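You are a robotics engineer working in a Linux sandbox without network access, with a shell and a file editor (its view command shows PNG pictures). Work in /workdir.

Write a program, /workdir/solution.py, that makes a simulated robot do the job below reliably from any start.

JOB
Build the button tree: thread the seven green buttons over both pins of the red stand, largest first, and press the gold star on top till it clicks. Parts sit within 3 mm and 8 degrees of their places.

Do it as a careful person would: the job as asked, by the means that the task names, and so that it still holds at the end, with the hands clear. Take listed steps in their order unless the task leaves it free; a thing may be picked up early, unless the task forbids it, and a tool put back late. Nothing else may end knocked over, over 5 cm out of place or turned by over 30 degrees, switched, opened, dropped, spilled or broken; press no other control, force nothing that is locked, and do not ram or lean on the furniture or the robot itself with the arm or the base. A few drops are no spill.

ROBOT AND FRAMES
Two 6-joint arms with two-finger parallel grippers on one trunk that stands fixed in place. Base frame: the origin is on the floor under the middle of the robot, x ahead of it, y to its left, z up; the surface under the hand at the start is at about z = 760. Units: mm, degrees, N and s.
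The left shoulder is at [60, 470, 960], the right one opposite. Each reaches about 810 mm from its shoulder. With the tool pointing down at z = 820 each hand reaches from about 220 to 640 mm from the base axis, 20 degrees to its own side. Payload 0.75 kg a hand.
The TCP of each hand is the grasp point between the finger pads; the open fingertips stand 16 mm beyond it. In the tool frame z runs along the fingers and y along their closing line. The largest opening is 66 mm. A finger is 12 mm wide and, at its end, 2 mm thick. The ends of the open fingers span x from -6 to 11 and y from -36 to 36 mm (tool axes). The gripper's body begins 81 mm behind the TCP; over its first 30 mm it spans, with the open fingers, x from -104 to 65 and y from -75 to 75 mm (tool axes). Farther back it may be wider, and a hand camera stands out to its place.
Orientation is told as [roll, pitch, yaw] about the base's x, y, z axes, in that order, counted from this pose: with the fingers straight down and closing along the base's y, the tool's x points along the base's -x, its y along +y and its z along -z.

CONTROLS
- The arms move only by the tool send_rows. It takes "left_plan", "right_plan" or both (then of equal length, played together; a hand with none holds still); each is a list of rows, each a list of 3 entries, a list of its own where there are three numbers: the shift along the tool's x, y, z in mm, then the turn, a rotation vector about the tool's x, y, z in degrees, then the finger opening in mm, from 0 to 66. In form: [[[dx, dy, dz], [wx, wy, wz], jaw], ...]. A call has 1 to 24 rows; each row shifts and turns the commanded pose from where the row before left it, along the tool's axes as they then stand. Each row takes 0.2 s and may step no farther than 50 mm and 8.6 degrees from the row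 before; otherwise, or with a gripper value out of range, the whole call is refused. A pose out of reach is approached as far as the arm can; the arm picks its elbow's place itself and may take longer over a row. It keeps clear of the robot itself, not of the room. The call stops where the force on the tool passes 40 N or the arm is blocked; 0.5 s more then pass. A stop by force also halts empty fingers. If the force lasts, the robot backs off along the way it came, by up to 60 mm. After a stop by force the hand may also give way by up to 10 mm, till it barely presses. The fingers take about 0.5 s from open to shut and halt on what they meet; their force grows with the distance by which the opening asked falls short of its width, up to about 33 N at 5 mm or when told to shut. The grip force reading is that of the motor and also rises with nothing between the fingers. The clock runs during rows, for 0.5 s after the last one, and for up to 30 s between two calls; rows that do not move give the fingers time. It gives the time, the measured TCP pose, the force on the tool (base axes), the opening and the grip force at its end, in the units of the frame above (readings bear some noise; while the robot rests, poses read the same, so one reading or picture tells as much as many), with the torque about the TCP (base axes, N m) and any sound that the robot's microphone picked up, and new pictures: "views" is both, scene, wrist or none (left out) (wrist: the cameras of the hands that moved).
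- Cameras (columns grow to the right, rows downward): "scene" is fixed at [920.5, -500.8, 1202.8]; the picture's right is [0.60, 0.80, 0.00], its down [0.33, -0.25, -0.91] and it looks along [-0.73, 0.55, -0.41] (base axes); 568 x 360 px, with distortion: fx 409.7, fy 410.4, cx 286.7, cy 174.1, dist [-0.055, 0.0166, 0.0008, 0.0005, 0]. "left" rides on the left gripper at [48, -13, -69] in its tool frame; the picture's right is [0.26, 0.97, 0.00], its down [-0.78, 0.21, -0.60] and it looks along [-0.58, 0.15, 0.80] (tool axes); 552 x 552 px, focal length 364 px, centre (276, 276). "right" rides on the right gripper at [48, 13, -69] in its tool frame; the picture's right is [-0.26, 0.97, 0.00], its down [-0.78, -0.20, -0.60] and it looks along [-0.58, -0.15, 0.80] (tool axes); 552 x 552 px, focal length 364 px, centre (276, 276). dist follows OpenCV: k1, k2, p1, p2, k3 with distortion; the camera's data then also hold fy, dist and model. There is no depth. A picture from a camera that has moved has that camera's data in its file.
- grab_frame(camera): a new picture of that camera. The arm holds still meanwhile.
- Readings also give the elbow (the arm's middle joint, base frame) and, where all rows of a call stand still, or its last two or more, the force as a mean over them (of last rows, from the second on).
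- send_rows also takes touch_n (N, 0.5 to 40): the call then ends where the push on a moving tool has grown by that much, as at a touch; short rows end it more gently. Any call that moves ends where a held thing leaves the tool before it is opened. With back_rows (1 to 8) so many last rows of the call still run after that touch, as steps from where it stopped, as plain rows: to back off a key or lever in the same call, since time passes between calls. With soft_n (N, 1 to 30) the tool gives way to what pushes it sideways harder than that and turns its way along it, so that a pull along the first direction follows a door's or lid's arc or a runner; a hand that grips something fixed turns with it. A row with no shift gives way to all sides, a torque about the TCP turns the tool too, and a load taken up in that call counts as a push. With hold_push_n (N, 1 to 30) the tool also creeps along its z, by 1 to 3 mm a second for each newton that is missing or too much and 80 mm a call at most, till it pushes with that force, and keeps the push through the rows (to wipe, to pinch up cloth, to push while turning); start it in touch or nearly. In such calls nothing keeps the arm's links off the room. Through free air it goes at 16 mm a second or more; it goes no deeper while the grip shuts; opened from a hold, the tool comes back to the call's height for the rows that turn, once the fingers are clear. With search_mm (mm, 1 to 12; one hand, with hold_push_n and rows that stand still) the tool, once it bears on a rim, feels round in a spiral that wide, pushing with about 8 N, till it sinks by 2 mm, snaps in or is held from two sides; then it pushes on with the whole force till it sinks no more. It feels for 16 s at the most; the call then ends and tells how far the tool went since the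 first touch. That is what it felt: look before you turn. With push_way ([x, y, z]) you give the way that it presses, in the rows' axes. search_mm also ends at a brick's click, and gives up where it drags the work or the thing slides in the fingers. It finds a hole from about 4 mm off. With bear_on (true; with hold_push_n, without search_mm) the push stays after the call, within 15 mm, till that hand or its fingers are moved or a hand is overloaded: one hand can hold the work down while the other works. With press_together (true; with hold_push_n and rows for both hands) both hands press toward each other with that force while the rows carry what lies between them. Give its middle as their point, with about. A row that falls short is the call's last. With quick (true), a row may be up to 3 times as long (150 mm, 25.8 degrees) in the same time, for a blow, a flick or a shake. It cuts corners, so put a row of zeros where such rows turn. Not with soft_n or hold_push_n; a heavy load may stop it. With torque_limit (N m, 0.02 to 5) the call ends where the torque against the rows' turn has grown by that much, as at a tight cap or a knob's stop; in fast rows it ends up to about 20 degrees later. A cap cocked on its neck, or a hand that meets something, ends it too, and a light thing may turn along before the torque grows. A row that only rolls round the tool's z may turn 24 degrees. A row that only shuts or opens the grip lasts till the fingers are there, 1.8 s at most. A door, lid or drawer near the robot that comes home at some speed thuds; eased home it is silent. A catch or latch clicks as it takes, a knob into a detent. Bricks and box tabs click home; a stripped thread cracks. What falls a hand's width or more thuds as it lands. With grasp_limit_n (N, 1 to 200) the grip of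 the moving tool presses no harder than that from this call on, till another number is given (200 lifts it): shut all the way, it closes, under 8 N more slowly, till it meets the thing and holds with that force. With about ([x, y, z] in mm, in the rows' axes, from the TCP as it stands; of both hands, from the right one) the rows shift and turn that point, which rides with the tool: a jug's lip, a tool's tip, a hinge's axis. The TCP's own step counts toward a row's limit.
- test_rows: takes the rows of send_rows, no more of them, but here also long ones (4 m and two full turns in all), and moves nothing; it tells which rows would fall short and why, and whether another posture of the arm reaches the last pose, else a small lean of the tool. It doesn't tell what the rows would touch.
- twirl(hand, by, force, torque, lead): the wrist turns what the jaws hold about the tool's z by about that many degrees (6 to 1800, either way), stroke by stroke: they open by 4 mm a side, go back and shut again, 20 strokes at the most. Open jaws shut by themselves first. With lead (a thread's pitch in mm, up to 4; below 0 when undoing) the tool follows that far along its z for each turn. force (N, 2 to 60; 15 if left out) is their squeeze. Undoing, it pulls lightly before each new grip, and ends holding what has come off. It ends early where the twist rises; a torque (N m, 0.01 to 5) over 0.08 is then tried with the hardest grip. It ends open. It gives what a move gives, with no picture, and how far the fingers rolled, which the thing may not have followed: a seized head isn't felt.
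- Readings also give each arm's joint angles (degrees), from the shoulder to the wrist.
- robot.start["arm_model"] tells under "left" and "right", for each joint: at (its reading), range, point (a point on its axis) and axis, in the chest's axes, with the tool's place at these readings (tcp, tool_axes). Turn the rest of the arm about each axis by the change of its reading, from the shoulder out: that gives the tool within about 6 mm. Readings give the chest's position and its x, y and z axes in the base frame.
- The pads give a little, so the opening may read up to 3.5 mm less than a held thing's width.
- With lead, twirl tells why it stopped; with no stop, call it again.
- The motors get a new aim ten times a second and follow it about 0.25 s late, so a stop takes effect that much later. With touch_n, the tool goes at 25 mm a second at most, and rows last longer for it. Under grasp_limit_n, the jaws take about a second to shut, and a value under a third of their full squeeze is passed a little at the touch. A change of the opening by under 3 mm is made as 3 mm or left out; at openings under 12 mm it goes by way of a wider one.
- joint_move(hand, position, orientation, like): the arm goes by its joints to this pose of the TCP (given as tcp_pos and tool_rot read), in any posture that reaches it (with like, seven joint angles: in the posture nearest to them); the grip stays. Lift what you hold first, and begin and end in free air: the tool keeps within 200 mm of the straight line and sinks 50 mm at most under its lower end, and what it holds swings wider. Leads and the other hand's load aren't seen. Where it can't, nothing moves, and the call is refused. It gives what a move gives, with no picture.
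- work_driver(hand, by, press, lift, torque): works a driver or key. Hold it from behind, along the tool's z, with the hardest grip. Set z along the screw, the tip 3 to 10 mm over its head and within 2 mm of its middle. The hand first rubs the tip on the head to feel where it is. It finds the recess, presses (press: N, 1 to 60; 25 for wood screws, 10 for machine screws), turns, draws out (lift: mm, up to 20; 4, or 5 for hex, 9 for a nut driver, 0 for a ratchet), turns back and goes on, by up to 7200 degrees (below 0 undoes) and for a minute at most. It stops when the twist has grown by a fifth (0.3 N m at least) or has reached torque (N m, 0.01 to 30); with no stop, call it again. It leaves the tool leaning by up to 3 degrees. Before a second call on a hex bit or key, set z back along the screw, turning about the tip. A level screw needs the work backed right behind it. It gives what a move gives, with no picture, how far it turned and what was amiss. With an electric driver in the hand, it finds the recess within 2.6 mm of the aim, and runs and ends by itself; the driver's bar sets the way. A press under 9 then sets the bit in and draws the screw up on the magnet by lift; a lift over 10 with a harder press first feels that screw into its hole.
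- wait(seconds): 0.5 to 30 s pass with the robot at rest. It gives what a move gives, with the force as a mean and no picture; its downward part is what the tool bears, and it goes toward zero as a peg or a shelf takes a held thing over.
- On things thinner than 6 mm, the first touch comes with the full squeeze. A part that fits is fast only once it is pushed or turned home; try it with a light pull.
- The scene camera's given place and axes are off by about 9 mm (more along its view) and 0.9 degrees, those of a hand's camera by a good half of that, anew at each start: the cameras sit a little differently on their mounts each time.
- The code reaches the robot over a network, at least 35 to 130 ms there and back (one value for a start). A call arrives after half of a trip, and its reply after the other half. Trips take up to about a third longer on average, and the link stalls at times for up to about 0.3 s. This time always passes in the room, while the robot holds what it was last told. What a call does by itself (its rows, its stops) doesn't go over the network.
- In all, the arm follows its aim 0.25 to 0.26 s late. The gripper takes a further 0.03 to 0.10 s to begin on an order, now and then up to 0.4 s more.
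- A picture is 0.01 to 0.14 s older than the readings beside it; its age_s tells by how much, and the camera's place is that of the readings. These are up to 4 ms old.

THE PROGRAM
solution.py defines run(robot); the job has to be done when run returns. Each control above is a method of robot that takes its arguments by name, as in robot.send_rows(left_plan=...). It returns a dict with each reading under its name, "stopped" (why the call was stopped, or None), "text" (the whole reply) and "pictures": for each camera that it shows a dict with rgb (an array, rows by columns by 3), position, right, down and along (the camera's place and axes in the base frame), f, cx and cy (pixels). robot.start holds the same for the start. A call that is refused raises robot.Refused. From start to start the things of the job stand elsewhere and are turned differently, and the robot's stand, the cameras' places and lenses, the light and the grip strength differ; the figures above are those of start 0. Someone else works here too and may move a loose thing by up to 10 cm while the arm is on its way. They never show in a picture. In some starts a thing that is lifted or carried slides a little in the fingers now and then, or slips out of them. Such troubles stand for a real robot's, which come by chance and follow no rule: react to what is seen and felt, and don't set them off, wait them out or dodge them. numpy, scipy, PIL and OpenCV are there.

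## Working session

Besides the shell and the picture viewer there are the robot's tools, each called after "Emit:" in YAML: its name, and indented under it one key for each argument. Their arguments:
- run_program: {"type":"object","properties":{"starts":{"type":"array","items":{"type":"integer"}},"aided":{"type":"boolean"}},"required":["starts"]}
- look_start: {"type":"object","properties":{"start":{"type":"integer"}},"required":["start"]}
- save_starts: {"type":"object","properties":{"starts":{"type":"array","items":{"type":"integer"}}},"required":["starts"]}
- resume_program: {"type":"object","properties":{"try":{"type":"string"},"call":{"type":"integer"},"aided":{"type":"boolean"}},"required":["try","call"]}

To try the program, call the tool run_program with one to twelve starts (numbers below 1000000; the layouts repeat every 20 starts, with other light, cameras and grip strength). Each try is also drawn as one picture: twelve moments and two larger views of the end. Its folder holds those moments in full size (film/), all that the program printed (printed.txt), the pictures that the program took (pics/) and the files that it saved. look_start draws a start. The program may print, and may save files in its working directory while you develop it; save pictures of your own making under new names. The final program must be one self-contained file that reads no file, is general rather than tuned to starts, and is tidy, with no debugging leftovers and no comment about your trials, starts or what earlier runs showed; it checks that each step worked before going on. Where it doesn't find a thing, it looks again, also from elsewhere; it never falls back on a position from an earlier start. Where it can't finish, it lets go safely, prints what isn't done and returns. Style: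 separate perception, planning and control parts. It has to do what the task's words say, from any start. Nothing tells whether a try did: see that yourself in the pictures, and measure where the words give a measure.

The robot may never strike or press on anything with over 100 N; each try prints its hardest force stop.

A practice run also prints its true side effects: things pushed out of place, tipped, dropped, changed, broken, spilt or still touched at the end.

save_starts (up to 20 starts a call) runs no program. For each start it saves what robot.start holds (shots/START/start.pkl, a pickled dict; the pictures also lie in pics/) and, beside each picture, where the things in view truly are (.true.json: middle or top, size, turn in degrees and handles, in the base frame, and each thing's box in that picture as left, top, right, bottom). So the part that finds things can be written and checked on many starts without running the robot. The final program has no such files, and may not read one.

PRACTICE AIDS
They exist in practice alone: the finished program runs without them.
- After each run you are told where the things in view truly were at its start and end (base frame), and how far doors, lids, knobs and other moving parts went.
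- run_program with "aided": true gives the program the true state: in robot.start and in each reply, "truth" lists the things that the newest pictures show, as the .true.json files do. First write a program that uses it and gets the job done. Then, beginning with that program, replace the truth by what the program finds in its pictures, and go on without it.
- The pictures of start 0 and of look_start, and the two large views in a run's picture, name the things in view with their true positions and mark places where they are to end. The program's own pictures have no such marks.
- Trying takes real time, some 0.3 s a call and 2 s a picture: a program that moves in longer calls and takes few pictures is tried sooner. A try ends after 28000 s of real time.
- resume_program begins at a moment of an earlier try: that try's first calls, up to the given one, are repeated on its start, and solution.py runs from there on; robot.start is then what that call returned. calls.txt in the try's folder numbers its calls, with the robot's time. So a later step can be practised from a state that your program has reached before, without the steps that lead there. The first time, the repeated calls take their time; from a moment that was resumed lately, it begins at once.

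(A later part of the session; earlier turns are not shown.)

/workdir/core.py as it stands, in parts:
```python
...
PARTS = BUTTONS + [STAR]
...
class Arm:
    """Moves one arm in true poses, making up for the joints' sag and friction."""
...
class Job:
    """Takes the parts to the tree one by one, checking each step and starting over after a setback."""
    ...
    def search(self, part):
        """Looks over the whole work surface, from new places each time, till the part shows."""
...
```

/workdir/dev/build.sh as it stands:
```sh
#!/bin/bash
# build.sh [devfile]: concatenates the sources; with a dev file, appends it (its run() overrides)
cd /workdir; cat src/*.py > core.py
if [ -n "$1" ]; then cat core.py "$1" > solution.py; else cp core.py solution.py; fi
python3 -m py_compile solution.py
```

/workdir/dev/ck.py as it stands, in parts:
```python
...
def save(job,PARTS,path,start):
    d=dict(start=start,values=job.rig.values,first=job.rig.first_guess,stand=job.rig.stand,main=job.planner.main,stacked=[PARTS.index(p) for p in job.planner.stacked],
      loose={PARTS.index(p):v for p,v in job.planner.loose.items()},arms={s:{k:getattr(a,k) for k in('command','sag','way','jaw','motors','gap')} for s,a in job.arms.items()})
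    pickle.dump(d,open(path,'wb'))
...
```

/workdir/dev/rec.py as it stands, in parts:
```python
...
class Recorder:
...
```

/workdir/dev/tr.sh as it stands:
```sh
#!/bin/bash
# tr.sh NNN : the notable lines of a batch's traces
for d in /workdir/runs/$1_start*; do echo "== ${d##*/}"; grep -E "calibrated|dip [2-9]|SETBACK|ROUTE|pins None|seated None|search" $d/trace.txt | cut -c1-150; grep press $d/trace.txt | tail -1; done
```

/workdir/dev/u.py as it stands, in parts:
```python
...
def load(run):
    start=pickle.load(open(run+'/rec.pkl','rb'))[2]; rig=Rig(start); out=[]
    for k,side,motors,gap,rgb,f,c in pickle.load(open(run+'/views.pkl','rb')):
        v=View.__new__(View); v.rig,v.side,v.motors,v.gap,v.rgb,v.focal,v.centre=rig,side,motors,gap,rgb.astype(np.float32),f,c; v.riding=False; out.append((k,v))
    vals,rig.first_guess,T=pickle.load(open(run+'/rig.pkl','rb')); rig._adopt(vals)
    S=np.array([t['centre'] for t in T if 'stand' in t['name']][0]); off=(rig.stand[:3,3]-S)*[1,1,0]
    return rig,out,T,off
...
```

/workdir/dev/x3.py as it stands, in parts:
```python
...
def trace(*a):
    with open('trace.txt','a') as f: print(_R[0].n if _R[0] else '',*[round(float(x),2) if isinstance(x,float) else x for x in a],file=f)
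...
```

```bash
cd /workdir; dev/tr.sh 016; ls runs | tail -10; cat dev/ed.py dev/rec.py dev/ck.py dev/x4.py
```

```text
== 016_start1021
23 calibrated 0.95 [463.1 -55.2 769.7] -0.56
138   dip 2 [-0.4  0.8 -0.3] [ 0.5  0.6 -1.7 -0.6  0.4  0.7] [-5.5 -3.3  8.4]
143   dip 3 [-0.8 -0.2 -5. ] [-3.  -0.3 -0.9 -0.8  0.5 -0.1] [1.8 0.3 8.9]
144   pins None
148   dip 4 [-0.6 -0.4 -0.6] [-0.9  1.4 -0.9 -0.6  0.5 -0.1] [ -9.9 -11.4   7.3]
149   pins None
156   dip 5 [ 0.5 -0.   2.7] [  0.5  -2.1 -13.4  -1.2   1.2  -0.1] [-8.1 -6.9 -0.3]
209 ROUTE 6.43 [475.7  13.1 822.9] [341.9 -52.3 823.3] 14.58 26.99
263   press 18 [467.4 -57.4 960. ] [-3.2 -4.5 17.2] 1
== 016_start16
24 calibrated 0.96 [ 469.8 -104.3  770.2] -0.55
159 SETBACK the 30 mm button has moved
227   press 22 [ 470.4 -105.3  960.1] [ 7.4  6.2 19.4] 1
== 016_start18
31 calibrated 0.95 [412.1  -5.3 767.9] -1.38
237   press 18 [412.1  -5.8 959. ] [-5.  -7.2 15.9] 1
== 016_start2302
23 calibrated 0.93 [418.3 -51.3 769.1] -0.02
214   press 22 [419.7 -53.8 959. ] [-2.9 -3.5 11.8] 1
== 016_start30407
23 calibrated 0.96 [468.  -99.1 769.8] 0.53
203   pins None
207   dip 2 [ 0.3  0.3 -0.5] [ 2.   2.3 -5.2 -0.6  0.2  0.2] [-3.9 -6.3  5.7]
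220   press 22 [ 468.9 -100.   959.6] [ 2.2  1.2 16.5] 1
== 016_start4513
24 calibrated 0.96 [467.1 -98.1 770.6] 0.09
158   pins None
226   press 14 [467.4 -98.1 960. ] [-2.7 -3.5 14.8] 1
== 016_start56609
23 calibrated 0.92 [ 416.9 -143.5  768.4] 0.68
25 ROUTE 2.01 [ 305.4 -116.8  846.6] [ 316.1 -136.3  840.3] 19.85 19.39
26 ROUTE 3.09 [ 317.4 -134.9  840.5] [ 329.4 -106.8  823.6] 19.27 31.74
167 search 24 []
175 search 24 [24]
178 ROUTE 5.43 [424.1 -32.9 888.2] [474.4 -59.9 825. ] 38.7 8.83
217   press 14 [ 419.2 -145.5  959.5] [-5.4 -5.3 15.7] 1
== 016_start712345
23 calibrated 0.97 [418.6  50.8 767.7] -0.08
182 ROUTE 4.04 [316.8 110.4 827.7] [ 290. -430. 1010.] 6.51 230.0
206   press 14 [421.1  51.8 957.9] [ 5.4 -5.1 19.9] 1
014_start19
015_start18
016_start1021
016_start16
016_start18
016_start2302
016_start30407
016_start4513
016_start56609
016_start712345
def sub(f,a,b):
    s=open(f).read(); assert s.count(a)>=1,(f,a); open(f,'w').write(s.replace(a,b))
def cut(f,a,b,new):
    s=open(f).read(); i=s.index(a); j=s.index(b,i) if b else len(s); open(f,'w').write(s[:i]+new+s[j:])
BASE,MOD,VIS,PAR,PLA,CON,JOB=['/workdir/src/'+n for n in ('10_base.py','20_models.py','30_vision.py','35_parts.py','40_planning.py','50_control.py','60_job.py')]
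import pickle,cv2,numpy as np,time
class Recorder:
    def __init__(s,robot):
        s.r=robot; s.start=robot.start; s.Refused=robot.Refused; s.f=open('rec.pkl','wb'); pickle.dump(('start',{},robot.start),s.f); s.n=0
    def __getattr__(s,name):
        def call(**k):
            s.n+=1
            try: r=getattr(s.r,name)(**k)
            except s.Refused as e:
                pickle.dump((name,k,str(e)),s.f); s.f.flush(); raise
            pickle.dump((name,k,r),s.f); s.f.flush(); return r
        return call
def load(run):
    out=[]
    with open(run+'/rec.pkl','rb') as f:
        while True:
            try: out.append(pickle.load(f))
            except EOFError: return out
class End(BaseException): pass
class Replayer:
    class Refused(Exception): pass
    def __init__(s,run): s.log=load(run); s.start=s.log[0][2]; s.n=0
    def __getattr__(s,name):
        def call(**k):
            s.n+=1
            if s.n>=len(s.log): raise End()
            n,kk,r=s.log[s.n]
            if n!=name or set(kk)!=set(k): print('DIVERGED at',s.n,n,name,set(kk),set(k)); raise End()
            if isinstance(r,str): raise s.Refused(r)
            return r
        return call
import pickle,numpy as np
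def save(job,PARTS,path,start):
    d=dict(start=start,values=job.rig.values,first=job.rig.first_guess,stand=job.rig.stand,main=job.planner.main,stacked=[PARTS.index(p) for p in job.planner.stacked],
      loose={PARTS.index(p):v for p,v in job.planner.loose.items()},arms={s:{k:getattr(a,k) for k in('command','sag','way','jaw','motors','gap')} for s,a in job.arms.items()})
    pickle.dump(d,open(path,'wb'))
def restore(Job,PARTS,robot,path):
    d=pickle.load(open(path,'rb')); live=robot.start; robot.start=d['start']; job=Job(robot)
    job.rig.first_guess=d['first']; job.rig._adopt(d['values']); job.rig.stand=d['stand']; job.planner.main=d['main']
    job.planner.stacked=[PARTS[k] for k in d['stacked']]; job.planner.loose={PARTS[k]:v for k,v in d['loose'].items()}
    for s,a in job.arms.items(): vars(a).update(d['arms'][s])
    return job


import sys; sys.path.insert(0,'/workdir/dev'); import rec as _rec, ck as _ck
np.set_printoptions(precision=1,suppress=True,linewidth=200)
_R=[None]
def trace(*a):
    with open('trace.txt','a') as f: print(_R[0].n if _R[0] else '',*[round(float(x),2) if isinstance(x,float) else x for x in a],file=f)
def run(robot):
    import pickle
    R=_R[0]=_rec.Recorder(robot); R.start=pickle.load(open('/workdir/runs/009_start1/ck_208.pkl','rb'))['start']
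    job=_ck.restore(Job,PARTS,R,'/workdir/runs/010_start1/ck_225.pkl'); part=STAR; arm=job.main
    seat=job.planner.seat(part)
    def star(): return [(t['centre'],t['tilt'],t['yaw'],t['foot_top_z']) for t in arm.reply.get('truth',[]) if 'star' in t['name']]
    arm.grip(40,look=True); trace('open',star())
    arm.line(arm.pose@frame(-45*UP),look=True); v=arm.view()
    s=match([v],STAR,seat,[silhouette(STAR)],[2,2,8,4,4,4],(14,7,3),[v.hidden()]); trace('seen',s.quality,difference(s.pose,seat),star())
    job.planner.stacked.append(STAR)
    point=np.array([FINGER_TIP_X[1],0,FINGER_TIP_Z]); 
    goal=frame(transform(seat,[0,0,39]),tool_axes(heading_of(seat[:3,0]),20))@frame(-point)
    trace('ease',arm.chain.ease(goal))
    arm.jaw=22; job.go(arm,lifted(goal,25),look=True); arm.settle(lifted(goal,6),within=1); arm.look()
    C=np.array([.23,.23,.23,1,.9,2])
    arm.line(lifted(goal,-1),step=3,learn=False); base=arm.command.copy(); pose,J=arm.chain.jacobian(arm.angles)
    trace('touch',transform(inverse(seat)@arm.pose,point),arm.force)
    for F in (5,10,15,20,25,30):
        arm._send(np.linspace(arm.command,base-C*np.degrees(J[2])/1000*F,3)[1:],rest=1,look=True)
        t=arm.reply['text']; trace(F,transform(inverse(seat)@arm.pose,point),difference(arm.pose,pose)[3:],arm.force,star(),[l for l in t.split('\n') if not l.startswith(('left','right','chest','time'))])
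        if 'click' in t: break
    arm._send([base],rest=1); arm.line(lifted(goal,40),look=True); trace('end',star())
```

```bash
cd /workdir; ls runs/016_start56609 runs/016_start56609/film | head -60; cat runs/016_start56609/printed.txt; sed -n 1,200p runs/016_start56609/trace.txt | sed -n 60,100p; du -sh runs; df -h . | tail -1
```

```text
runs/016_start56609:
calls.txt
ck_100.pkl
ck_117.pkl
ck_134.pkl
ck_157.pkl
ck_23.pkl
ck_42.pkl
ck_64.pkl
ck_81.pkl
film
film.png
pics
printed.txt
rec.pkl
solution.py
trace.txt

runs/016_start56609/film:
00_0s.png
01_25s.png
02_52s.png
03_81s.png
04_104s.png
05_134s.png
06_164s.png
07_210s.png
08_262s.png
09_325s.png
10_405s.png
11_483s.png
Done: the seven buttons are threaded and the star has clicked home.
148   grip 23.8
149   hold [-1.5 -0.3  0.8  0.   2.1  0.3]
150   pins [-0.3 -0.4 -0.   0.  -0.  -0.6]
152   settled [-0.2 -0.2  0.7]
153   dip 0 [-0.2 -0.2  0.7] [ -2.1  -0.4 -11.3  -1.2   1.7   0.1] [-0.4 -1.   2.4]
155   down [0.2 1.3 0.5] [1.6 0.9 3.3]
157   seated [-0.5  0.1 -1.1  0.1 -0.  -0.1]
167 search 24 []
175 search 24 [24]
178 ROUTE 5.43 [424.1 -32.9 888.2] [474.4 -59.9 825. ] 38.7 8.83
180 pick 24 right relay 0.79 [ 0.8  1.4 -2.5  0.6 -0.7  0. ]
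182   reach [ 0.3 -0.   0.5 -0.3  0.3 -0. ]
183   grip 23.4
184   hold [ 0.4  0.1 -2.7  6.2  0.5  2.7]
187   hold [ 0.3  0.4 -0.6  2.8 -1.9 -0.4]
198 pick 24 right direct 0.86 [ 0.8  1.7 -1.3 -0.3  0.2  0.2]
200   reach [-0.9 -0.7 -0.4 -0.4  0.2  0. ]
201   grip 23.4
202   hold [ 0.   0.  -1.7 -2.9  0.   0.2]
204   hold [-1.  -0.9  1.5 -4.5 -1.3 -3. ]
204   pins [-0.6 -0.2 -0.   0.  -0.  -0.2]
207   settled [ 0.4 -0.3  0.1]
208   dip 0 [ 0.4 -0.3  0.1] [ 1.4 -1.6 -5.3 -1.6 -0.1  0.2] [-0.3 -1.7  8.4]
210   seated [ 1.7 -0.1  1.5 -0.4  0.3 -0.2]
215   press 6 [ 419.4 -145.   960.7] [-4.6 -2.7  8.8] 0
216   press 10 [ 419.4 -144.9  960.4] [-2.   0.2 14.5] 0
217   press 14 [ 419.2 -145.5  959.5] [-5.4 -5.3 15.7] 1
220   seated [-0.9 -0.8  2.  -0.3  0.4 -4.6]
6.5G	runs
/dev/vda        252G  8.0G   74G  10% /
```

View /workdir/runs/016_start56609/film.png

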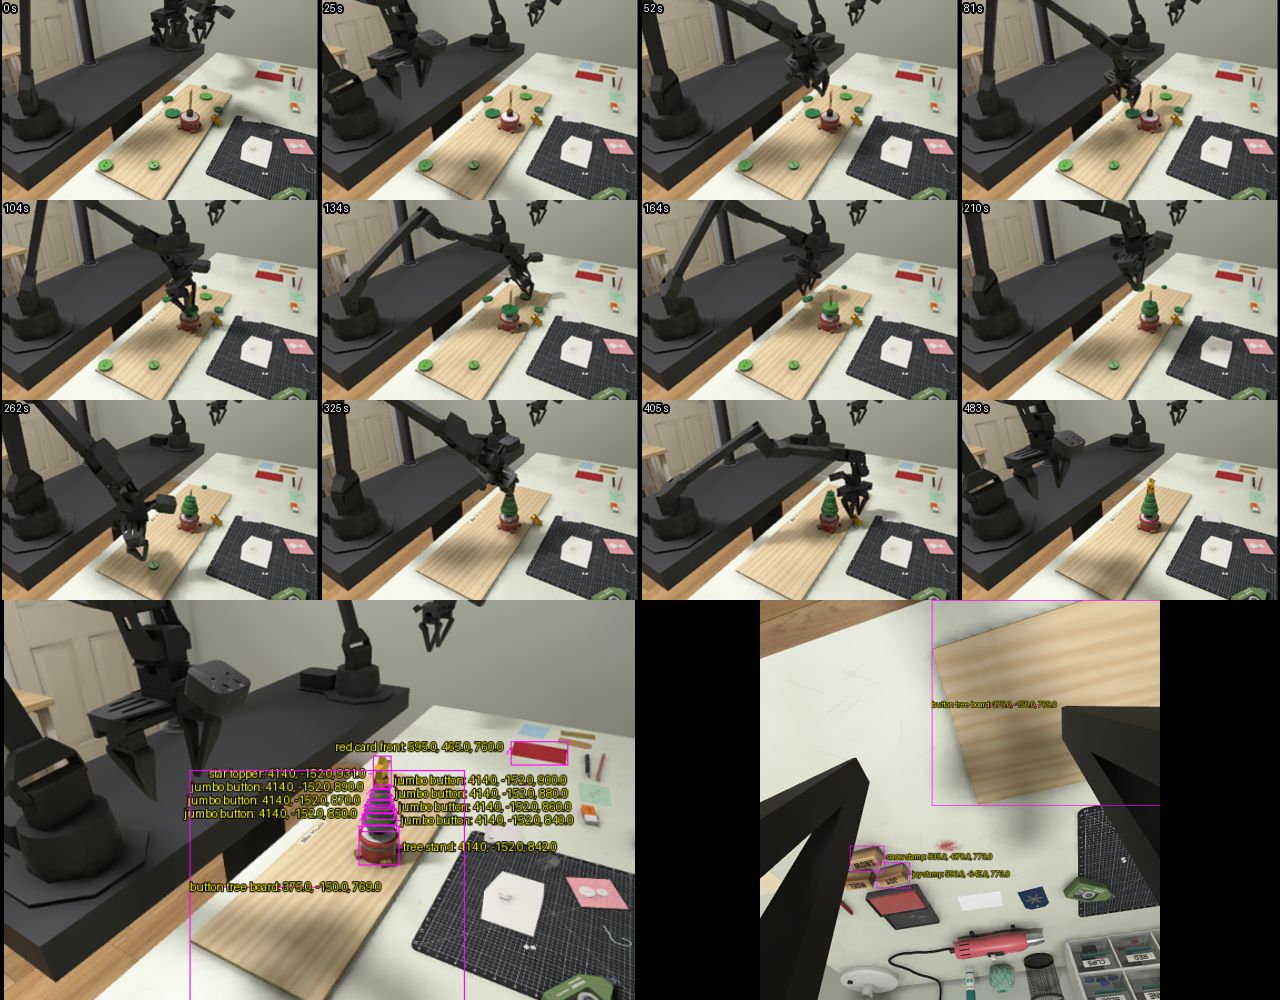

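```bash
cd /workdir; python3 - <<'E'
import glob,re,numpy as np
for d in sorted(glob.glob('runs/01[2346]_start*')):
    out=[];prev='';w=None
    for l in open(d+'/trace.txt'):
        if ' pick ' in l: w=l.split()[2]
        if '  hold' in l:
            v=np.array([float(x) for x in re.search(r'\[(.*)\]',l).group(1).split()])
            if 'grip' not in prev and (np.linalg.norm(v[:3])>2 or np.linalg.norm(v[3:])>6): out.append((l.split()[0],w,'later',v.tolist()))
            if 'grip' in prev and (np.linalg.norm(v[:3])>4.5 or np.linalg.norm(v[3:])>9): out.append((l.split()[0],w,'first',v.tolist()))
        prev=l
    print(d[5:],out)
E
grep -l thud runs/01[2346]*/calls.txt; head -30 runs/016_start18/calls.txt
```

```text
012_start0 [('197', '24', 'later', [1.3, 0.2, -2.3, 0.4, 2.2, 0.5])]
012_start2 [('54', '52', 'later', [-0.3, -0.1, 1.7, -2.8, -3.6, -7.8]), ('166', '25', 'later', [0.5, 0.1, 3.4, 0.7, -0.9, -1.8]), ('202', '24', 'later', [1.4, 0.3, -4.2, -1.7, -7.4, -1.4])]
012_start3 [('56', '52', 'later', [1.3, 0.1, 2.3, 0.2, 0.6, 1.6])]
012_start4 [('82', '46', 'first', [-1.8, -1.1, 2.3, -0.3, -4.0, 19.0]), ('83', '46', 'later', [1.6, 0.0, -1.4, 1.3, -1.7, -12.4])]
012_start5 [('220', '24', 'first', [-0.0, 1.4, -1.1, 10.8, 0.6, -3.2])]
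012_start6 [('84', '46', 'first', [-0.9, 0.3, 0.4, -2.0, 1.1, -25.4]), ('85', '46', 'later', [1.8, -0.4, -0.3, 2.0, -2.7, 32.0]), ('155', '25', 'first', [-2.3, 3.1, 4.2, -9.2, -0.6, -23.5]), ('156', '25', 'later', [2.1, -2.6, -4.0, 9.8, 0.3, 24.8])]
013_start10 []
013_start11 [('53', '52', 'later', [3.3, 0.1, 3.9, 1.4, -0.8, 1.5]), ('159', '24', 'first', [-0.3, 0.1, -0.0, -9.8, 0.1, 0.7])]
013_start6 [('87', '46', 'first', [-0.8, 1.0, -0.5, -0.6, 4.7, -24.9]), ('88', '46', 'later', [2.6, -0.7, -0.3, 0.8, -4.2, 29.0]), ('181', '24', 'first', [1.6, -0.4, -7.0, -29.3, 4.9, -4.6])]
013_start7 [('35', '58', 'later', [0.8, -0.3, 5.7, 0.0, -0.5, 0.1]), ('205', '24', 'later', [0.1, 0.2, 0.6, -6.8, 2.3, 0.9])]
013_start8 [('89', '40', 'later', [-0.2, -0.1, 4.7, -0.9, -0.3, -2.5])]
013_start9 []
014_start12 [('61', '52', 'later', [1.1, 0.1, 2.7, 0.1, 2.0, 0.9]), ('150', '25', 'later', [1.1, -0.2, -1.9, -5.4, 3.0, -10.7])]
014_start13 []
014_start14 [('33', '58', 'later', [1.8, 0.0, 6.4, -0.3, 0.7, 1.0]), ('195', '24', 'later', [-0.7, -0.3, -1.1, -0.1, 13.1, -1.6])]
014_start15 [('84', '40', 'later', [4.4, 0.1, 4.0, 0.1, 1.0, -0.9])]
014_start16 []
014_start17 [('53', '52', 'later', [1.5, -0.0, 5.1, -0.1, -1.6, -0.7]), ('86', '46', 'later', [1.6, -0.0, 3.6, -0.2, -0.9, -1.5]), ('205', '24', 'first', [-2.8, -0.3, 0.7, -24.1, -3.0, -2.9]), ('207', '24', 'later', [3.8, 0.6, -4.9, -0.1, 5.0, -0.7])]
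014_start18 []
014_start19 []
016_start1021 [('129', '35', 'later', [-0.4, 0.0, -0.1, 0.6, -3.5, 5.8]), ('139', '35', 'later', [-0.2, 0.0, 0.1, -1.3, -7.6, -5.1])]
016_start16 []
016_start18 [('220', '24', 'first', [-0.6, 0.3, 0.4, -8.3, -7.8, 2.1])]
016_start2302 []
016_start30407 [('103', '40', 'later', [-0.8, -0.0, 4.3, 0.9, -0.5, -0.0]), ('194', '24', 'later', [-2.3, 0.4, 3.1, 1.8, -1.2, 1.1])]
016_start4513 [('210', '24', 'first', [-2.2, -0.0, 1.2, -7.7, -5.2, -0.5])]
016_start56609 [('204', '24', 'later', [-1.0, -0.9, 1.5, -4.5, -1.3, -3.0])]
016_start712345 [('174', '24', 'first', [0.4, 0.3, 0.2, 10.4, 0.3, -3.4])]
1 2.3 s send_rows
2 4.3 s send_rows
3 5.9 s send_rows
4 7.9 s send_rows
5 9.5 s send_rows
6 11.9 s send_rows
7 13.3 s send_rows
8 14.9 s send_rows
9 16.9 s send_rows
10 18.5 s send_rows
11 21.9 s send_rows
12 24.1 s send_rows
13 25.6 s send_rows
14 27.9 s send_rows
15 30.7 s send_rows
16 32.8 s send_rows
17 34.4 s send_rows
18 36.6 s send_rows
19 43.0 s send_rows
20 46.2 s send_rows
21 49.0 s send_rows
22 53.2 s send_rows
23 56.8 s send_rows
24 60.1 s send_rows
25 62.7 s send_rows
26 66.9 s send_rows
27 69.5 s send_rows
28 72.9 s send_rows
29 75.1 s send_rows
30 80.6 s send_rows
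```

```bash
cd /workdir; cat > dev/x5.py <<'E'


import sys; sys.path.insert(0,'/workdir/dev'); import rec as _rec, ck as _ck
import traceback as _tb
np.set_printoptions(precision=1,suppress=True,linewidth=200)
_R=[None]; _J=[None]; _done=set()
def trace(*a):
    with open('trace.txt','a') as f: print(_R[0].n if _R[0] else '',*[round(float(x),2) if isinstance(x,float) else x for x in a],file=f)
_run=run
_place=Job.place
def _p(job,part):
    _J[0]=job
    _ck.save(job,PARTS,'ck_%d.pkl'%_R[0].n,_R[0].start); return _place(job,part)
Job.place=_p
_play=Arm._play
def _staged(arm,rows,options):
    """Practice only: lets go of each part once, to exercise the recovery."""
    job=_J[0]
    if job and job.held and job.held.arm is arm and job.held.part not in _done:
        names=[f.name for f in _tb.extract_stack()]
        seed=int(abs(_R[0].start['right_tcp_pos'][0])*10)
        phase=(PARTS.index(job.held.part)+seed)%4
        at=None
        if phase==0 and 'pick' in names and 'line' in names: at=len(rows)-2
        if phase==1 and 'catch_pins' in names and 'go' in names: at=len(rows)//2
        if phase==2 and 'catch_pins' in names and 'go' in names and options: at=len(rows)-4
        if phase==3 and 'catch_pins' in names and 'go' in names: at=len(rows)//4
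        if at is not None:
            _done.add(job.held.part); at=max(at,0)
            rows=[[r[0],r[1],min(66.,job.held.width+8.) if at<=k<at+2 else r[2]] for k,r in enumerate(rows)]
            rows=(rows+[[[0,0,0],[0,0,0],0.]]*2)[:24]
            trace('STAGED DROP',job.held.part.width,'phase',phase)
    return _play(arm,rows,options)
Arm._play=_staged
def run(robot):
    _R[0]=_rec.Recorder(robot); _run(_R[0])
E
dev/build.sh dev/x5.py
```

```text
(no output)
```

Emit:
run_program:
  starts: [2,5,9,13]
  aided: true

```text
start 2: the program ran to its end; ended at 1508 s after 645 calls; force stops 0; side effects: tree button is still touched; picture: runs/017_start2/film.png
truly, at the start (base frame, mm): jumbo button middle [410.0, -137.0, 774.0], turned 66.0 degrees; jumbo button middle [479.0, 185.0, 774.0], turned -66.0 degrees; jumbo button middle [296.0, 107.0, 774.0], turned -75.0 degrees; jumbo button middle [341.0, -246.0, 774.0], turned -90.0 degrees; jumbo button middle [300.0, -150.0, 774.0], turned -82.0 degrees; jumbo button middle [484.0, -338.0, 772.0], turned 95.0 degrees; jumbo button middle [409.0, 174.0, 774.0], turned -55.0 degrees; star topper middle [259.0, -258.0, 775.0], turned -77.0 degrees; tree stand middle [415.0, -50.0, 842.0], turned -90.0 degrees; button tree board middle [375.0, -50.0, 769.0], turned -90.0 degrees; paper top hat middle [631.0, -48.0, 764.0], turned -3.0 degrees; white card scrap middle [645.0, -49.0, 762.0], its own corners [[615.0, 15.0, 762.0], [610.0, -113.0, 762.0], [683.0, -112.0, 762.0], [681.0, 15.0, 762.0]], 100% lying open
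truly, at the end (base frame, mm): jumbo button middle [415.0, -51.0, 840.0], turned 92.0 degrees; jumbo button middle [415.0, -51.0, 850.0], turned -90.0 degrees; jumbo button middle [415.0, -51.0, 860.0], turned -90.0 degrees; jumbo button middle [415.0, -51.0, 870.0], turned 90.0 degrees; jumbo button middle [415.0, -51.0, 880.0], turned 91.0 degrees; jumbo button middle [416.0, -50.0, 890.0], turned -89.0 degrees; star topper middle [259.0, -258.0, 775.0], turned -77.0 degrees; snow stamp middle [535.0, -570.0, 773.0], turned -88.0 degrees; joy stamp middle [590.0, -545.0, 773.0], turned -85.0 degrees; red card front middle [595.0, 565.0, 760.0], turned -87.0 degrees; noel stamp middle [585.0, -610.0, 773.0], turned -98.0 degrees
Trying again: the 58 mm button slipped out of the fingers.
Trying again: the 52 mm button slipped out of the fingers.
Trying again: the 46 mm button slipped out of the fingers.
Trying again: the 40 mm button slipped out of the fingers.
Trying again: the 35 mm button slipped out of the fingers.
Trying again: the 30 mm button slipped out of the fingers.
Trying again: the 25 mm button slipped out of the fingers.
Trying again: the 25 mm button was not found.
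Trying again: the 25 mm button was not found.
Trying again: the 25 mm button was not found.
Trying again: the 25 mm button was not found.
Trying again: the 25 mm button was not found.
Trying again: the 25 mm button was not found.
Trying again: the 25 mm button was not found.
Trying again: the 25 mm button was not found.
Trying again: the 25 mm button was not found.
Trying again: the 25 mm button was not found.
Not done: the 25 mm button could not be threaded. Not on the tree: the 25 mm button, the star.

start 5: the program ran to its end; ended at 1516 s after 641 calls; force stops 0; side effects: none; picture: runs/017_start5/film.png
truly, at the start (base frame, mm): jumbo button middle [430.0, -62.0, 774.0], turned 39.0 degrees; jumbo button middle [327.0, 242.0, 774.0], turned -116.0 degrees; jumbo button middle [266.0, -17.0, 773.0], turned -35.0 degrees; jumbo button middle [276.0, -187.0, 774.0], turned 47.0 degrees; jumbo button middle [256.0, 67.0, 770.0], turned -98.0 degrees; jumbo button middle [255.0, 127.0, 769.0], turned 35.0 degrees; jumbo button middle [345.0, -10.0, 774.0], turned 139.0 degrees; star topper middle [380.0, -182.0, 779.0], turned 108.0 degrees; tree stand middle [415.0, 50.0, 842.0], turned -90.0 degrees; button tree board middle [375.0, 50.0, 769.0], turned -90.0 degrees; foam square sheet middle [589.0, 230.0, 763.0], turned -73.0 degrees; paper top hat middle [631.0, 51.0, 764.0], turned -3.0 degrees; white card scrap middle [645.0, 51.0, 762.0], its own corners [[615.0, 114.0, 762.0], [610.0, -13.0, 762.0], [683.0, -12.0, 762.0], [681.0, 115.0, 762.0]], 100% lying open; clear tape runner cap middle [678.0, 169.0, 768.0], turned 46.0 degrees
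truly, at the end (base frame, mm): jumbo button middle [414.0, 51.0, 840.0], turned -90.0 degrees; jumbo button middle [414.0, 51.0, 850.0], turned 90.0 degrees; jumbo button middle [414.0, 52.0, 860.0], turned 90.0 degrees; jumbo button middle [414.0, 51.0, 870.0], turned 90.0 degrees; jumbo button middle [414.0, 51.0, 880.0], turned 90.0 degrees; jumbo button middle [414.0, 51.0, 890.0], turned -91.0 degrees; star topper middle [380.0, -182.0, 779.0], turned 108.0 degrees; snow stamp middle [535.0, -470.0, 773.0], turned -88.0 degrees; joy stamp middle [590.0, -445.0, 773.0], turned -85.0 degrees; noel stamp middle [585.0, -510.0, 773.0], turned -98.0 degrees; wash brush middle [615.0, -593.0, 765.0], turned -90.0 degrees; foam square sheet middle [589.0, 230.0, 763.0], turned -73.0 degrees
Trying again: the 58 mm button slipped out of the fingers.
Trying again: the 52 mm button slipped out of the fingers.
Trying again: the 46 mm button slipped out of the fingers.
Trying again: the 40 mm button slipped out of the fingers.
Trying again: the 35 mm button slipped out of the fingers.
Trying again: the 30 mm button slipped out of the fingers.
Trying again: the 25 mm button slipped out of the fingers.
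Trying again: the 25 mm button was not found.
Trying again: the 25 mm button was not found.
Trying again: the 25 mm button was not found.
Trying again: the 25 mm button was not found.
Trying again: the 25 mm button was not found.
Trying again: the 25 mm button was not found.
Trying again: the 25 mm button was not found.
Trying again: the 25 mm button was not found.
Trying again: the 25 mm button was not found.
Trying again: the 25 mm button was not found.
Trying again: the 25 mm button was not found.
Not done: the 25 mm button could not be threaded. Not on the tree: the 25 mm button, the star.

start 9: the program ran to its end; ended at 883 s after 401 calls; force stops 0; side effects: none; picture: runs/017_start9/film.png
truly, at the start (base frame, mm): jumbo button middle [329.0, -111.0, 774.0], turned 80.0 degrees; jumbo button middle [391.0, 72.0, 774.0], turned -51.0 degrees; jumbo button middle [257.0, -21.0, 771.0], turned 49.0 degrees; jumbo button middle [290.0, -437.0, 774.0], turned 103.0 degrees; jumbo button middle [472.0, -2.0, 774.0], turned -164.0 degrees; jumbo button middle [407.0, -368.0, 774.0], turned -31.0 degrees; jumbo button middle [353.0, 153.0, 774.0], turned -76.0 degrees; star topper middle [492.0, -78.0, 775.0], turned 74.0 degrees; tree stand middle [415.0, -150.0, 842.0], turned -90.0 degrees; button tree board middle [375.0, -150.0, 769.0], turned -90.0 degrees; foam square sheet middle [589.0, 30.0, 763.0], turned -73.0 degrees; paper top hat middle [631.0, -149.0, 764.0], turned -3.0 degrees; white card scrap middle [645.0, -149.0, 762.0], its own corners [[614.0, -86.0, 762.0], [610.0, -213.0, 762.0], [683.0, -212.0, 762.0], [681.0, -85.0, 762.0]], 100% lying open; clear tape runner cap middle [678.0, -31.0, 768.0], turned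 46.0 degrees
truly, at the end (base frame, mm): jumbo button middle [413.0, -150.0, 840.0], turned 89.0 degrees; jumbo button middle [413.0, -150.0, 850.0], turned -91.0 degrees; jumbo button middle [413.0, -150.0, 860.0], turned 89.0 degrees; jumbo button middle [413.0, -150.0, 870.0], turned 89.0 degrees; jumbo button middle [413.0, -150.0, 880.0], turned -91.0 degrees; jumbo button middle [413.0, -150.0, 890.0], turned -91.0 degrees; jumbo button middle [414.0, -150.0, 900.0], turned -91.0 degrees; star topper middle [413.0, -150.0, 931.0], turned 90.0 degrees; tree stand middle [413.0, -150.0, 842.0], turned -91.0 degrees; button tree board middle [375.0, -150.0, 769.0], turned -90.0 degrees; red card front middle [595.0, 465.0, 760.0], turned -87.0 degrees; snow stamp middle [535.0, -670.0, 773.0], turned -88.0 degrees; joy stamp middle [590.0, -645.0, 773.0], turned -85.0 degrees
Trying again: the 58 mm button slipped out of the fingers.
Trying again: the 52 mm button slipped out of the fingers.
Trying again: the 46 mm button slipped out of the fingers.
Trying again: the 40 mm button slipped out of the fingers.
Trying again: the 35 mm button slipped out of the fingers.
Trying again: the 30 mm button slipped out of the fingers.
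Trying again: the 25 mm button slipped out of the fingers.
Done: the seven buttons are threaded and the star has clicked home.

start 13: the program ran to its end; ended at 1563 s after 660 calls; force stops 0; side effects: tree button is still touched; picture: runs/017_start13/film.png
truly, at the start (base frame, mm): jumbo button middle [489.0, -199.0, 774.0], turned 108.0 degrees; jumbo button middle [338.0, 197.0, 774.0], turned 3.0 degrees; jumbo button middle [379.0, -81.0, 774.0], turned 109.0 degrees; jumbo button middle [477.0, -387.0, 774.0], turned -62.0 degrees; jumbo button middle [490.0, 155.0, 774.0], turned -47.0 degrees; jumbo button middle [341.0, -148.0, 774.0], turned 79.0 degrees; jumbo button middle [394.0, 164.0, 774.0], turned 66.0 degrees; star topper middle [352.0, -432.0, 770.0], turned 84.0 degrees; tree stand middle [465.0, -100.0, 842.0], turned -90.0 degrees; button tree board middle [425.0, -100.0, 769.0], turned -90.0 degrees; foam square sheet middle [639.0, 80.0, 763.0], turned -73.0 degrees; paper top hat middle [681.0, -99.0, 764.0], turned -3.0 degrees; white card scrap middle [695.0, -99.0, 762.0], its own corners [[665.0, -36.0, 762.0], [660.0, -163.0, 762.0], [733.0, -162.0, 762.0], [731.0, -35.0, 762.0]], 100% lying open
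truly, at the end (base frame, mm): jumbo button middle [464.0, -101.0, 840.0], turned 91.0 degrees; jumbo button middle [464.0, -101.0, 850.0], turned 91.0 degrees; jumbo button middle [464.0, -101.0, 860.0], turned 91.0 degrees; jumbo button middle [464.0, -101.0, 870.0], turned 92.0 degrees; jumbo button middle [464.0, -101.0, 880.0], turned 92.0 degrees; jumbo button middle [464.0, -101.0, 890.0], turned 92.0 degrees; star topper middle [352.0, -432.0, 770.0], turned 84.0 degrees; snow stamp middle [585.0, -620.0, 773.0], turned -88.0 degrees; tree stand middle [464.0, -101.0, 842.0], turned -89.0 degrees; button tree board middle [425.0, -100.0, 769.0], turned -90.0 degrees; red card front middle [645.0, 515.0, 760.0], turned -87.0 degrees
Trying again: the 58 mm button slipped out of the fingers.
Trying again: the 52 mm button slipped out of the fingers.
Trying again: the 46 mm button slipped out of the fingers.
Trying again: the 40 mm button slipped out of the fingers.
Trying again: the 35 mm button slipped out of the fingers.
Trying again: the 30 mm button slipped out of the fingers.
Trying again: the 25 mm button slipped out of the fingers.
Trying again: the 25 mm button was not found.
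Trying again: the 25 mm button was not found.
Trying again: the 25 mm button was not found.
Trying again: the 25 mm button was not found.
Trying again: the 25 mm button was not found.
Trying again: the 25 mm button was not found.
Trying again: the 25 mm button was not found.
Trying again: the 25 mm button was not found.
Trying again: the 25 mm button was not found.
Trying again: the 25 mm button was not found.
Not done: the 25 mm button could not be threaded. Not on the tree: the 25 mm button, the star.
```

```bash
cd /workdir; for s in 2 5 9 13; do echo == $s; grep -E "STAGED|SETBACK|search" runs/017_start$s/trace.txt | head -32 | cut -c1-70 | tr '\n' ';'; echo; done; cat dev/pics.py
```

```text
== 2
32 STAGED DROP 58 phase 0;33 SETBACK the 58 mm button slipped out of the fingers;49 search 58 [58, 52, 46, 40, 35, 30, 25, 24];89 STAGED DROP 52 phase 1;91 SETBACK the 52 mm button slipped out of the fingers;107 search 52 [52, 46, 40, 35, 30, 25, 24];134 STAGED DROP 46 phase 2;135 SETBACK the 46 mm button slipped out of the fingers;151 search 46 [46, 40, 35, 30, 25, 24];178 STAGED DROP 40 phase 3;180 SETBACK the 40 mm button slipped out of the fingers;196 search 40 [40, 35, 30, 25, 24];224 STAGED DROP 35 phase 0;225 SETBACK the 35 mm button slipped out of the fingers;242 search 35 [35, 30, 25, 24];267 STAGED DROP 30 phase 1;268 SETBACK the 30 mm button slipped out of the fingers;284 search 30 [30, 25, 24];330 STAGED DROP 25 phase 2;331 SETBACK the 25 mm button slipped out of the fingers;347 search 25 [24];355 search 25 [24];365 search 25 [24];365 SETBACK the 25 mm button was not found;378 search 25 [24];386 search 25 [24];396 search 25 [24];396 SETBACK the 25 mm button was not found;409 search 25 [24];417 search 25 [24];427 search 25 [24];427 SETBACK the 25 mm button was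 not found;
== 5
31 STAGED DROP 58 phase 0;32 SETBACK the 58 mm button slipped out of the fingers;48 search 58 [58, 52, 46, 40, 35, 30, 25, 24];97 STAGED DROP 52 phase 1;99 SETBACK the 52 mm button slipped out of the fingers;114 search 52 [52, 46, 40, 35, 30, 25, 24];144 STAGED DROP 46 phase 2;145 SETBACK the 46 mm button slipped out of the fingers;159 STAGED DROP 40 phase 3;160 SETBACK the 40 mm button slipped out of the fingers;175 search 40 [40, 35, 30, 24];203 STAGED DROP 35 phase 0;204 SETBACK the 35 mm button slipped out of the fingers;220 search 35 [35, 30, 25, 24];252 STAGED DROP 30 phase 1;253 SETBACK the 30 mm button slipped out of the fingers;268 search 30 [30, 25, 24];296 STAGED DROP 25 phase 2;297 SETBACK the 25 mm button slipped out of the fingers;312 search 25 [24];320 search 25 [24];330 search 25 [24];330 SETBACK the 25 mm button was not found;343 search 25 [24];351 search 25 [24];361 search 25 [24];361 SETBACK the 25 mm button was not found;374 search 25 [24];382 search 25 [24];392 search 25 [24];392 SETBACK the 25 mm button was not found;405 search 25 [24];
== 9
34 STAGED DROP 58 phase 3;35 SETBACK the 58 mm button slipped out of the fingers;51 search 58 [58, 52, 40, 35, 30, 25];76 STAGED DROP 52 phase 0;77 SETBACK the 52 mm button slipped out of the fingers;93 search 52 [52, 46, 40, 35, 30, 25];120 STAGED DROP 46 phase 1;122 SETBACK the 46 mm button slipped out of the fingers;138 search 46 [46, 40, 35, 30, 25];167 STAGED DROP 40 phase 2;168 SETBACK the 40 mm button slipped out of the fingers;184 search 40 [40, 35, 30, 25, 24];210 STAGED DROP 35 phase 3;212 SETBACK the 35 mm button slipped out of the fingers;228 search 35 [35, 30, 25];257 STAGED DROP 30 phase 0;258 SETBACK the 30 mm button slipped out of the fingers;274 search 30 [30, 25, 24];304 STAGED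 DROP 25 phase 1;305 SETBACK the 25 mm button slipped out of the fingers;321 search 25 [25, 24];380 STAGED DROP 24 phase 2;
== 13
31 STAGED DROP 58 phase 0;32 SETBACK the 58 mm button slipped out of the fingers;48 search 58 [58, 52, 46, 40, 35, 30, 25, 24];91 STAGED DROP 52 phase 1;92 SETBACK the 52 mm button slipped out of the fingers;108 search 52 [52, 46, 40, 35, 30, 25, 24];136 STAGED DROP 46 phase 2;137 SETBACK the 46 mm button slipped out of the fingers;153 search 46 [46, 40, 35, 30, 25, 24];178 STAGED DROP 40 phase 3;180 SETBACK the 40 mm button slipped out of the fingers;196 search 40 [40, 35, 30, 25, 24];223 STAGED DROP 35 phase 0;224 SETBACK the 35 mm button slipped out of the fingers;241 search 35 [35, 30, 25, 24];282 STAGED DROP 30 phase 1;284 SETBACK the 30 mm button slipped out of the fingers;300 search 30 [30, 25, 24];345 STAGED DROP 25 phase 2;346 SETBACK the 25 mm button slipped out of the fingers;362 search 25 [24];370 search 25 [24];380 search 25 [24];380 SETBACK the 25 mm button was not found;393 search 25 [24];401 search 25 [24];411 search 25 [24];411 SETBACK the 25 mm button was not found;424 search 25 [24];432 search 25 [24];442 search 25 [24];442 SETBACK the 25 mm button was not found;
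# pics.py run call... : shows the wrist pictures of these calls, with the truth of the parts named in env W
import sys,os; sys.path.insert(0,'/workdir/dev'); import rec,cv2,numpy as np
L=rec.load(sys.argv[1]); ims=[]; S=int(os.environ.get('S',400)); W=os.environ.get('W')
for n in map(int,sys.argv[2:]):
    r=L[n][2]
    for k,p in r.get('pictures',{}).items():
        im=cv2.resize(p['rgb'],(S,S),interpolation=cv2.INTER_AREA); cv2.putText(im,'%d %s'%(n,k),(4,16),0,.55,(255,255,0),2); ims.append(im)
    if W: print(n,r['time_s'],r['stopped'],[(t['centre'],t.get('yaw'),t.get('tilt')) for t in r.get('truth',[]) if (t['name']=='star topper' if W=='star' else t['name']=='jumbo button' and t['size'][0]==int(W))])
c=min(len(ims),1280//S)
while len(ims)%c: ims.append(ims[0]*0)
cv2.imwrite('dev/m.png',np.vstack([np.hstack(ims[i:i+c]) for i in range(0,len(ims),c)])[...,::-1])
```

View /workdir/runs/017_start2/film.png

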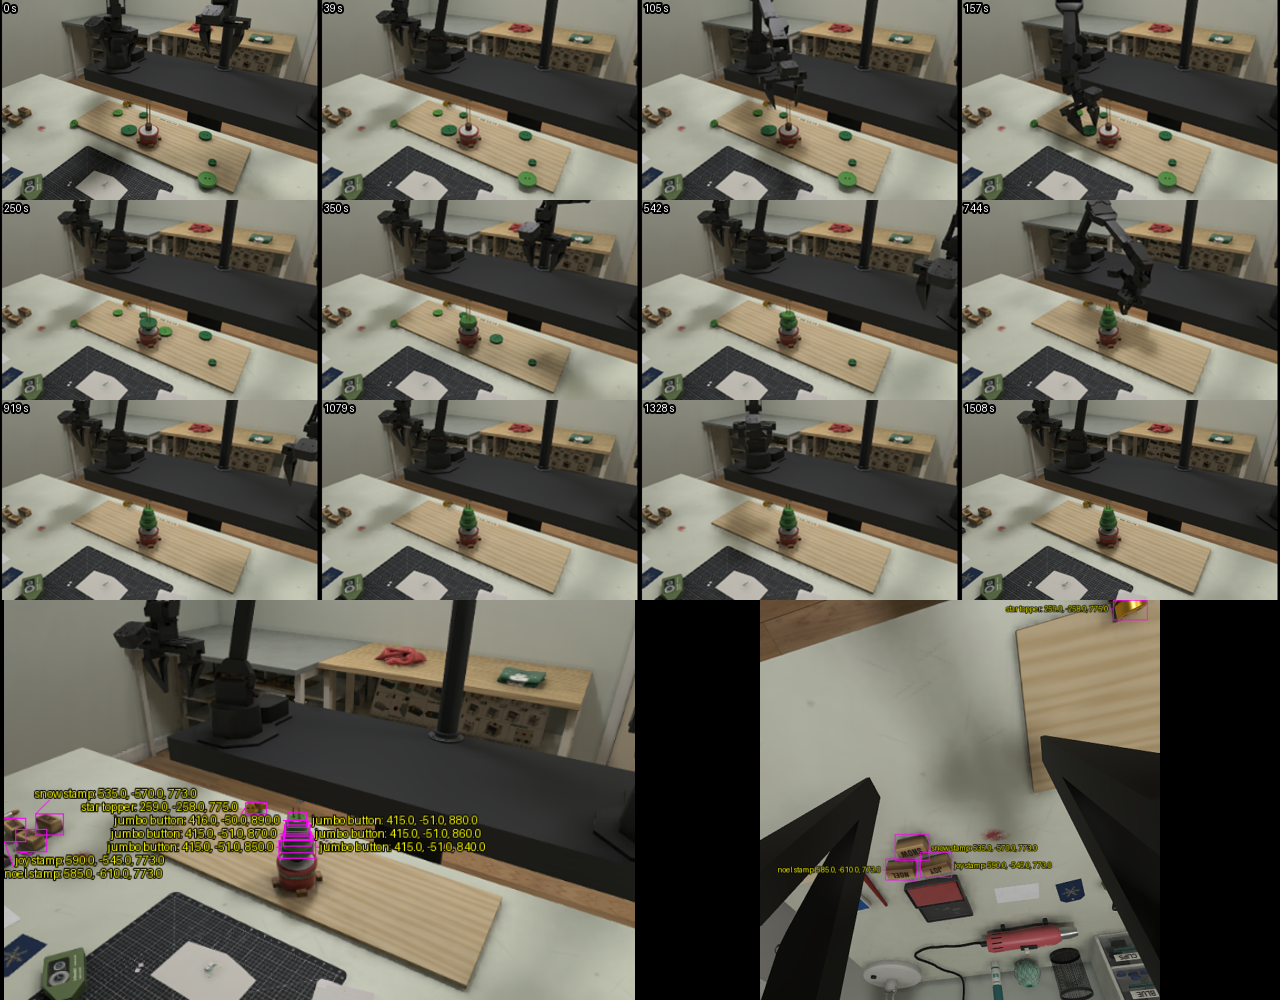

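```bash
cd /workdir; python3 - <<'E'
import sys; sys.path.insert(0,'dev'); import rec,pickle
for s,n0 in ((2,330),(5,296),(13,345)):
    f=open(f'runs/017_start{s}/rec.pkl','rb'); n=-1; print('==',s)
    while n<n0+40:
        name,k,r=pickle.load(f); n+=1
        if n>=n0-1 and isinstance(r,dict):
            t=[(t['centre'],t.get('tilt')) for t in r.get('truth',[]) if t['name']=='jumbo button' and t['size'][0]==25]
            h=[l for l in r['text'].split('\n') if l.startswith('heard')]
            if t or h: print(n,r['time_s'],t,h)
E
W=25 S=320 python3 dev/pics.py runs/017_start2 331 335 336 337 339 340 341 342 >/dev/null
```

```text
== 2
329 744.2 [([286.0, -64.0, 808.0], 0)] []
330 749.7 [([384.0, -48.0, 954.0], 9)] []
331 752.5 [([98.0, -33.0, 145.0], 0)] ['heard: thud, thud']
332 753.7 [([98.0, -33.0, 145.0], 0)] []
333 755.0 [([98.0, -33.0, 145.0], 0)] []
334 756.2 [([98.0, -33.0, 145.0], 0)] []
335 757.6 [([98.0, -33.0, 145.0], 0)] []
336 760.2 [([98.0, -33.0, 145.0], 0)] []
337 764.2 [([98.0, -33.0, 145.0], 0)] []
338 767.5 [([98.0, -33.0, 145.0], 0)] []
339 769.2 [([98.0, -33.0, 145.0], 0)] []
340 771.2 [([98.0, -33.0, 145.0], 0)] []
341 773.6 [([98.0, -33.0, 145.0], 0)] []
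342 775.4 [([98.0, -33.0, 145.0], 0)] []
343 778.4 [([98.0, -33.0, 145.0], 0)] []
344 780.2 [([98.0, -33.0, 145.0], 0)] []
345 782.1 [([98.0, -33.0, 145.0], 0)] []
346 784.5 [([98.0, -33.0, 145.0], 0)] []
347 786.6 [([98.0, -33.0, 145.0], 0)] []
348 790.1 [([98.0, -33.0, 145.0], 0)] []
349 792.3 [([98.0, -33.0, 145.0], 0)] []
350 794.3 [([98.0, -33.0, 145.0], 0)] []
351 797.1 [([98.0, -33.0, 145.0], 0)] []
352 800.7 [([98.0, -33.0, 145.0], 0)] []
353 802.8 [([98.0, -33.0, 145.0], 0)] []
354 804.8 [([98.0, -33.0, 145.0], 0)] []
355 807.6 [([98.0, -33.0, 145.0], 0)] []
356 811.6 [([98.0, -33.0, 145.0], 0)] []
357 813.1 [([98.0, -33.0, 145.0], 0)] []
358 815.1 [([98.0, -33.0, 145.0], 0)] []
359 817.5 [([98.0, -33.0, 145.0], 0)] []
360 819.3 [([98.0, -33.0, 145.0], 0)] []
361 821.9 [([98.0, -33.0, 145.0], 0)] []
362 823.3 [([98.0, -33.0, 145.0], 0)] []
363 825.2 [([98.0, -33.0, 145.0], 0)] []
364 827.6 [([98.0, -33.0, 145.0], 0)] []
365 829.4 [([98.0, -33.0, 145.0], 0)] []
366 832.9 [([98.0, -33.0, 145.0], 0)] []
367 835.6 [([98.0, -33.0, 145.0], 0)] []
368 839.6 [([98.0, -33.0, 145.0], 0)] []
369 842.8 [([98.0, -33.0, 145.0], 0)] []
370 844.6 [([98.0, -33.0, 145.0], 0)] []
== 5
295 674.3 [([345.0, -10.0, 774.0], 0)] []
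296 675.6 [([344.0, -13.0, 806.0], 1)] []
297 680.7 [([207.0, 468.0, 13.0], 90)] ['heard: thud, thud']
298 681.9 [([461.0, 926.0, 13.0], 90)] []
299 684.1 [([737.0, 1460.0, 12.0], 90)] []
300 685.2 [([737.0, 1460.0, 12.0], 90)] []
301 687.0 [([737.0, 1460.0, 12.0], 90)] []
302 689.6 [([737.0, 1460.0, 12.0], 90)] []
303 693.6 [([737.0, 1460.0, 12.0], 90)] []
304 696.6 [([737.0, 1460.0, 12.0], 90)] []
305 698.6 [([737.0, 1460.0, 12.0], 90)] []
306 701.0 [([737.0, 1460.0, 12.0], 90)] []
307 702.8 [([737.0, 1460.0, 12.0], 90)] []
308 705.8 [([737.0, 1460.0, 12.0], 90)] []
309 707.5 [([737.0, 1460.0, 12.0], 90)] []
310 709.5 [([737.0, 1460.0, 12.0], 90)] []
311 711.9 [([737.0, 1460.0, 12.0], 90)] []
312 713.7 [([737.0, 1460.0, 12.0], 90)] []
313 717.2 [([737.0, 1460.0, 12.0], 90)] []
314 719.3 [([737.0, 1460.0, 12.0], 90)] []
315 721.3 [([737.0, 1460.0, 12.0], 90)] []
316 724.1 [([737.0, 1460.0, 12.0], 90)] []
317 727.7 [([737.0, 1460.0, 12.0], 90)] []
318 729.9 [([737.0, 1460.0, 12.0], 90)] []
319 731.9 [([737.0, 1460.0, 12.0], 90)] []
320 734.6 [([737.0, 1460.0, 12.0], 90)] []
321 738.7 [([737.0, 1460.0, 12.0], 90)] []
322 740.1 [([737.0, 1460.0, 12.0], 90)] []
323 742.1 [([737.0, 1460.0, 12.0], 90)] []
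324 744.5 [([737.0, 1460.0, 12.0], 90)] []
325 746.3 [([737.0, 1460.0, 12.0], 90)] []
326 748.8 [([737.0, 1460.0, 12.0], 90)] []
327 750.2 [([737.0, 1460.0, 12.0], 90)] []
328 752.2 [([737.0, 1460.0, 12.0], 90)] []
329 754.5 [([737.0, 1460.0, 12.0], 90)] []
330 756.3 [([737.0, 1460.0, 12.0], 90)] []
331 759.2 [([737.0, 1460.0, 12.0], 90)] []
332 762.4 [([737.0, 1460.0, 12.0], 90)] []
333 765.0 [([737.0, 1460.0, 12.0], 90)] []
334 769.0 [([737.0, 1460.0, 12.0], 90)] []
335 772.0 [([737.0, 1460.0, 12.0], 90)] []
336 774.0 [([737.0, 1460.0, 12.0], 90)] []
== 13
344 792.8 [([337.0, -58.0, 808.0], 1)] []
345 798.6 [([440.0, -87.0, 948.0], 10)] []
346 801.4 [([111.0, 67.0, 145.0], 0)] ['heard: thud, thud']
347 802.6 [([111.0, 67.0, 145.0], 0)] []
348 804.0 [([111.0, 67.0, 145.0], 0)] []
349 805.2 [([111.0, 67.0, 145.0], 0)] []
350 806.6 [([111.0, 67.0, 145.0], 0)] []
351 809.2 [([111.0, 67.0, 145.0], 0)] []
352 813.3 [([111.0, 67.0, 145.0], 0)] []
353 816.5 [([111.0, 67.0, 145.0], 0)] []
354 818.3 [([111.0, 67.0, 145.0], 0)] []
355 820.3 [([111.0, 67.0, 145.0], 0)] []
356 822.8 [([111.0, 67.0, 145.0], 0)] []
357 824.6 [([111.0, 67.0, 145.0], 0)] []
358 827.6 [([111.0, 67.0, 145.0], 0)] []
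359 829.4 [([111.0, 67.0, 145.0], 0)] []
360 831.5 [([111.0, 67.0, 145.0], 0)] []
361 833.9 [([111.0, 67.0, 145.0], 0)] []
362 835.7 [([111.0, 67.0, 145.0], 0)] []
363 839.1 [([111.0, 67.0, 145.0], 0)] []
364 841.3 [([111.0, 67.0, 145.0], 0)] []
365 843.3 [([111.0, 67.0, 145.0], 0)] []
366 846.1 [([111.0, 67.0, 145.0], 0)] []
367 849.8 [([111.0, 67.0, 145.0], 0)] []
368 852.0 [([111.0, 67.0, 145.0], 0)] []
369 854.0 [([111.0, 67.0, 145.0], 0)] []
370 856.8 [([111.0, 67.0, 145.0], 0)] []
371 860.7 [([111.0, 67.0, 145.0], 0)] []
372 862.1 [([111.0, 67.0, 145.0], 0)] []
373 864.1 [([111.0, 67.0, 145.0], 0)] []
374 866.5 [([111.0, 67.0, 145.0], 0)] []
375 868.4 [([111.0, 67.0, 145.0], 0)] []
376 871.0 [([111.0, 67.0, 145.0], 0)] []
377 872.4 [([111.0, 67.0, 145.0], 0)] []
378 874.4 [([111.0, 67.0, 145.0], 0)] []
379 876.8 [([111.0, 67.0, 145.0], 0)] []
380 878.6 [([111.0, 67.0, 145.0], 0)] []
381 882.1 [([111.0, 67.0, 145.0], 0)] []
382 884.8 [([111.0, 67.0, 145.0], 0)] []
383 888.8 [([111.0, 67.0, 145.0], 0)] []
384 892.1 [([111.0, 67.0, 145.0], 0)] []
385 893.9 [([111.0, 67.0, 145.0], 0)] []
```

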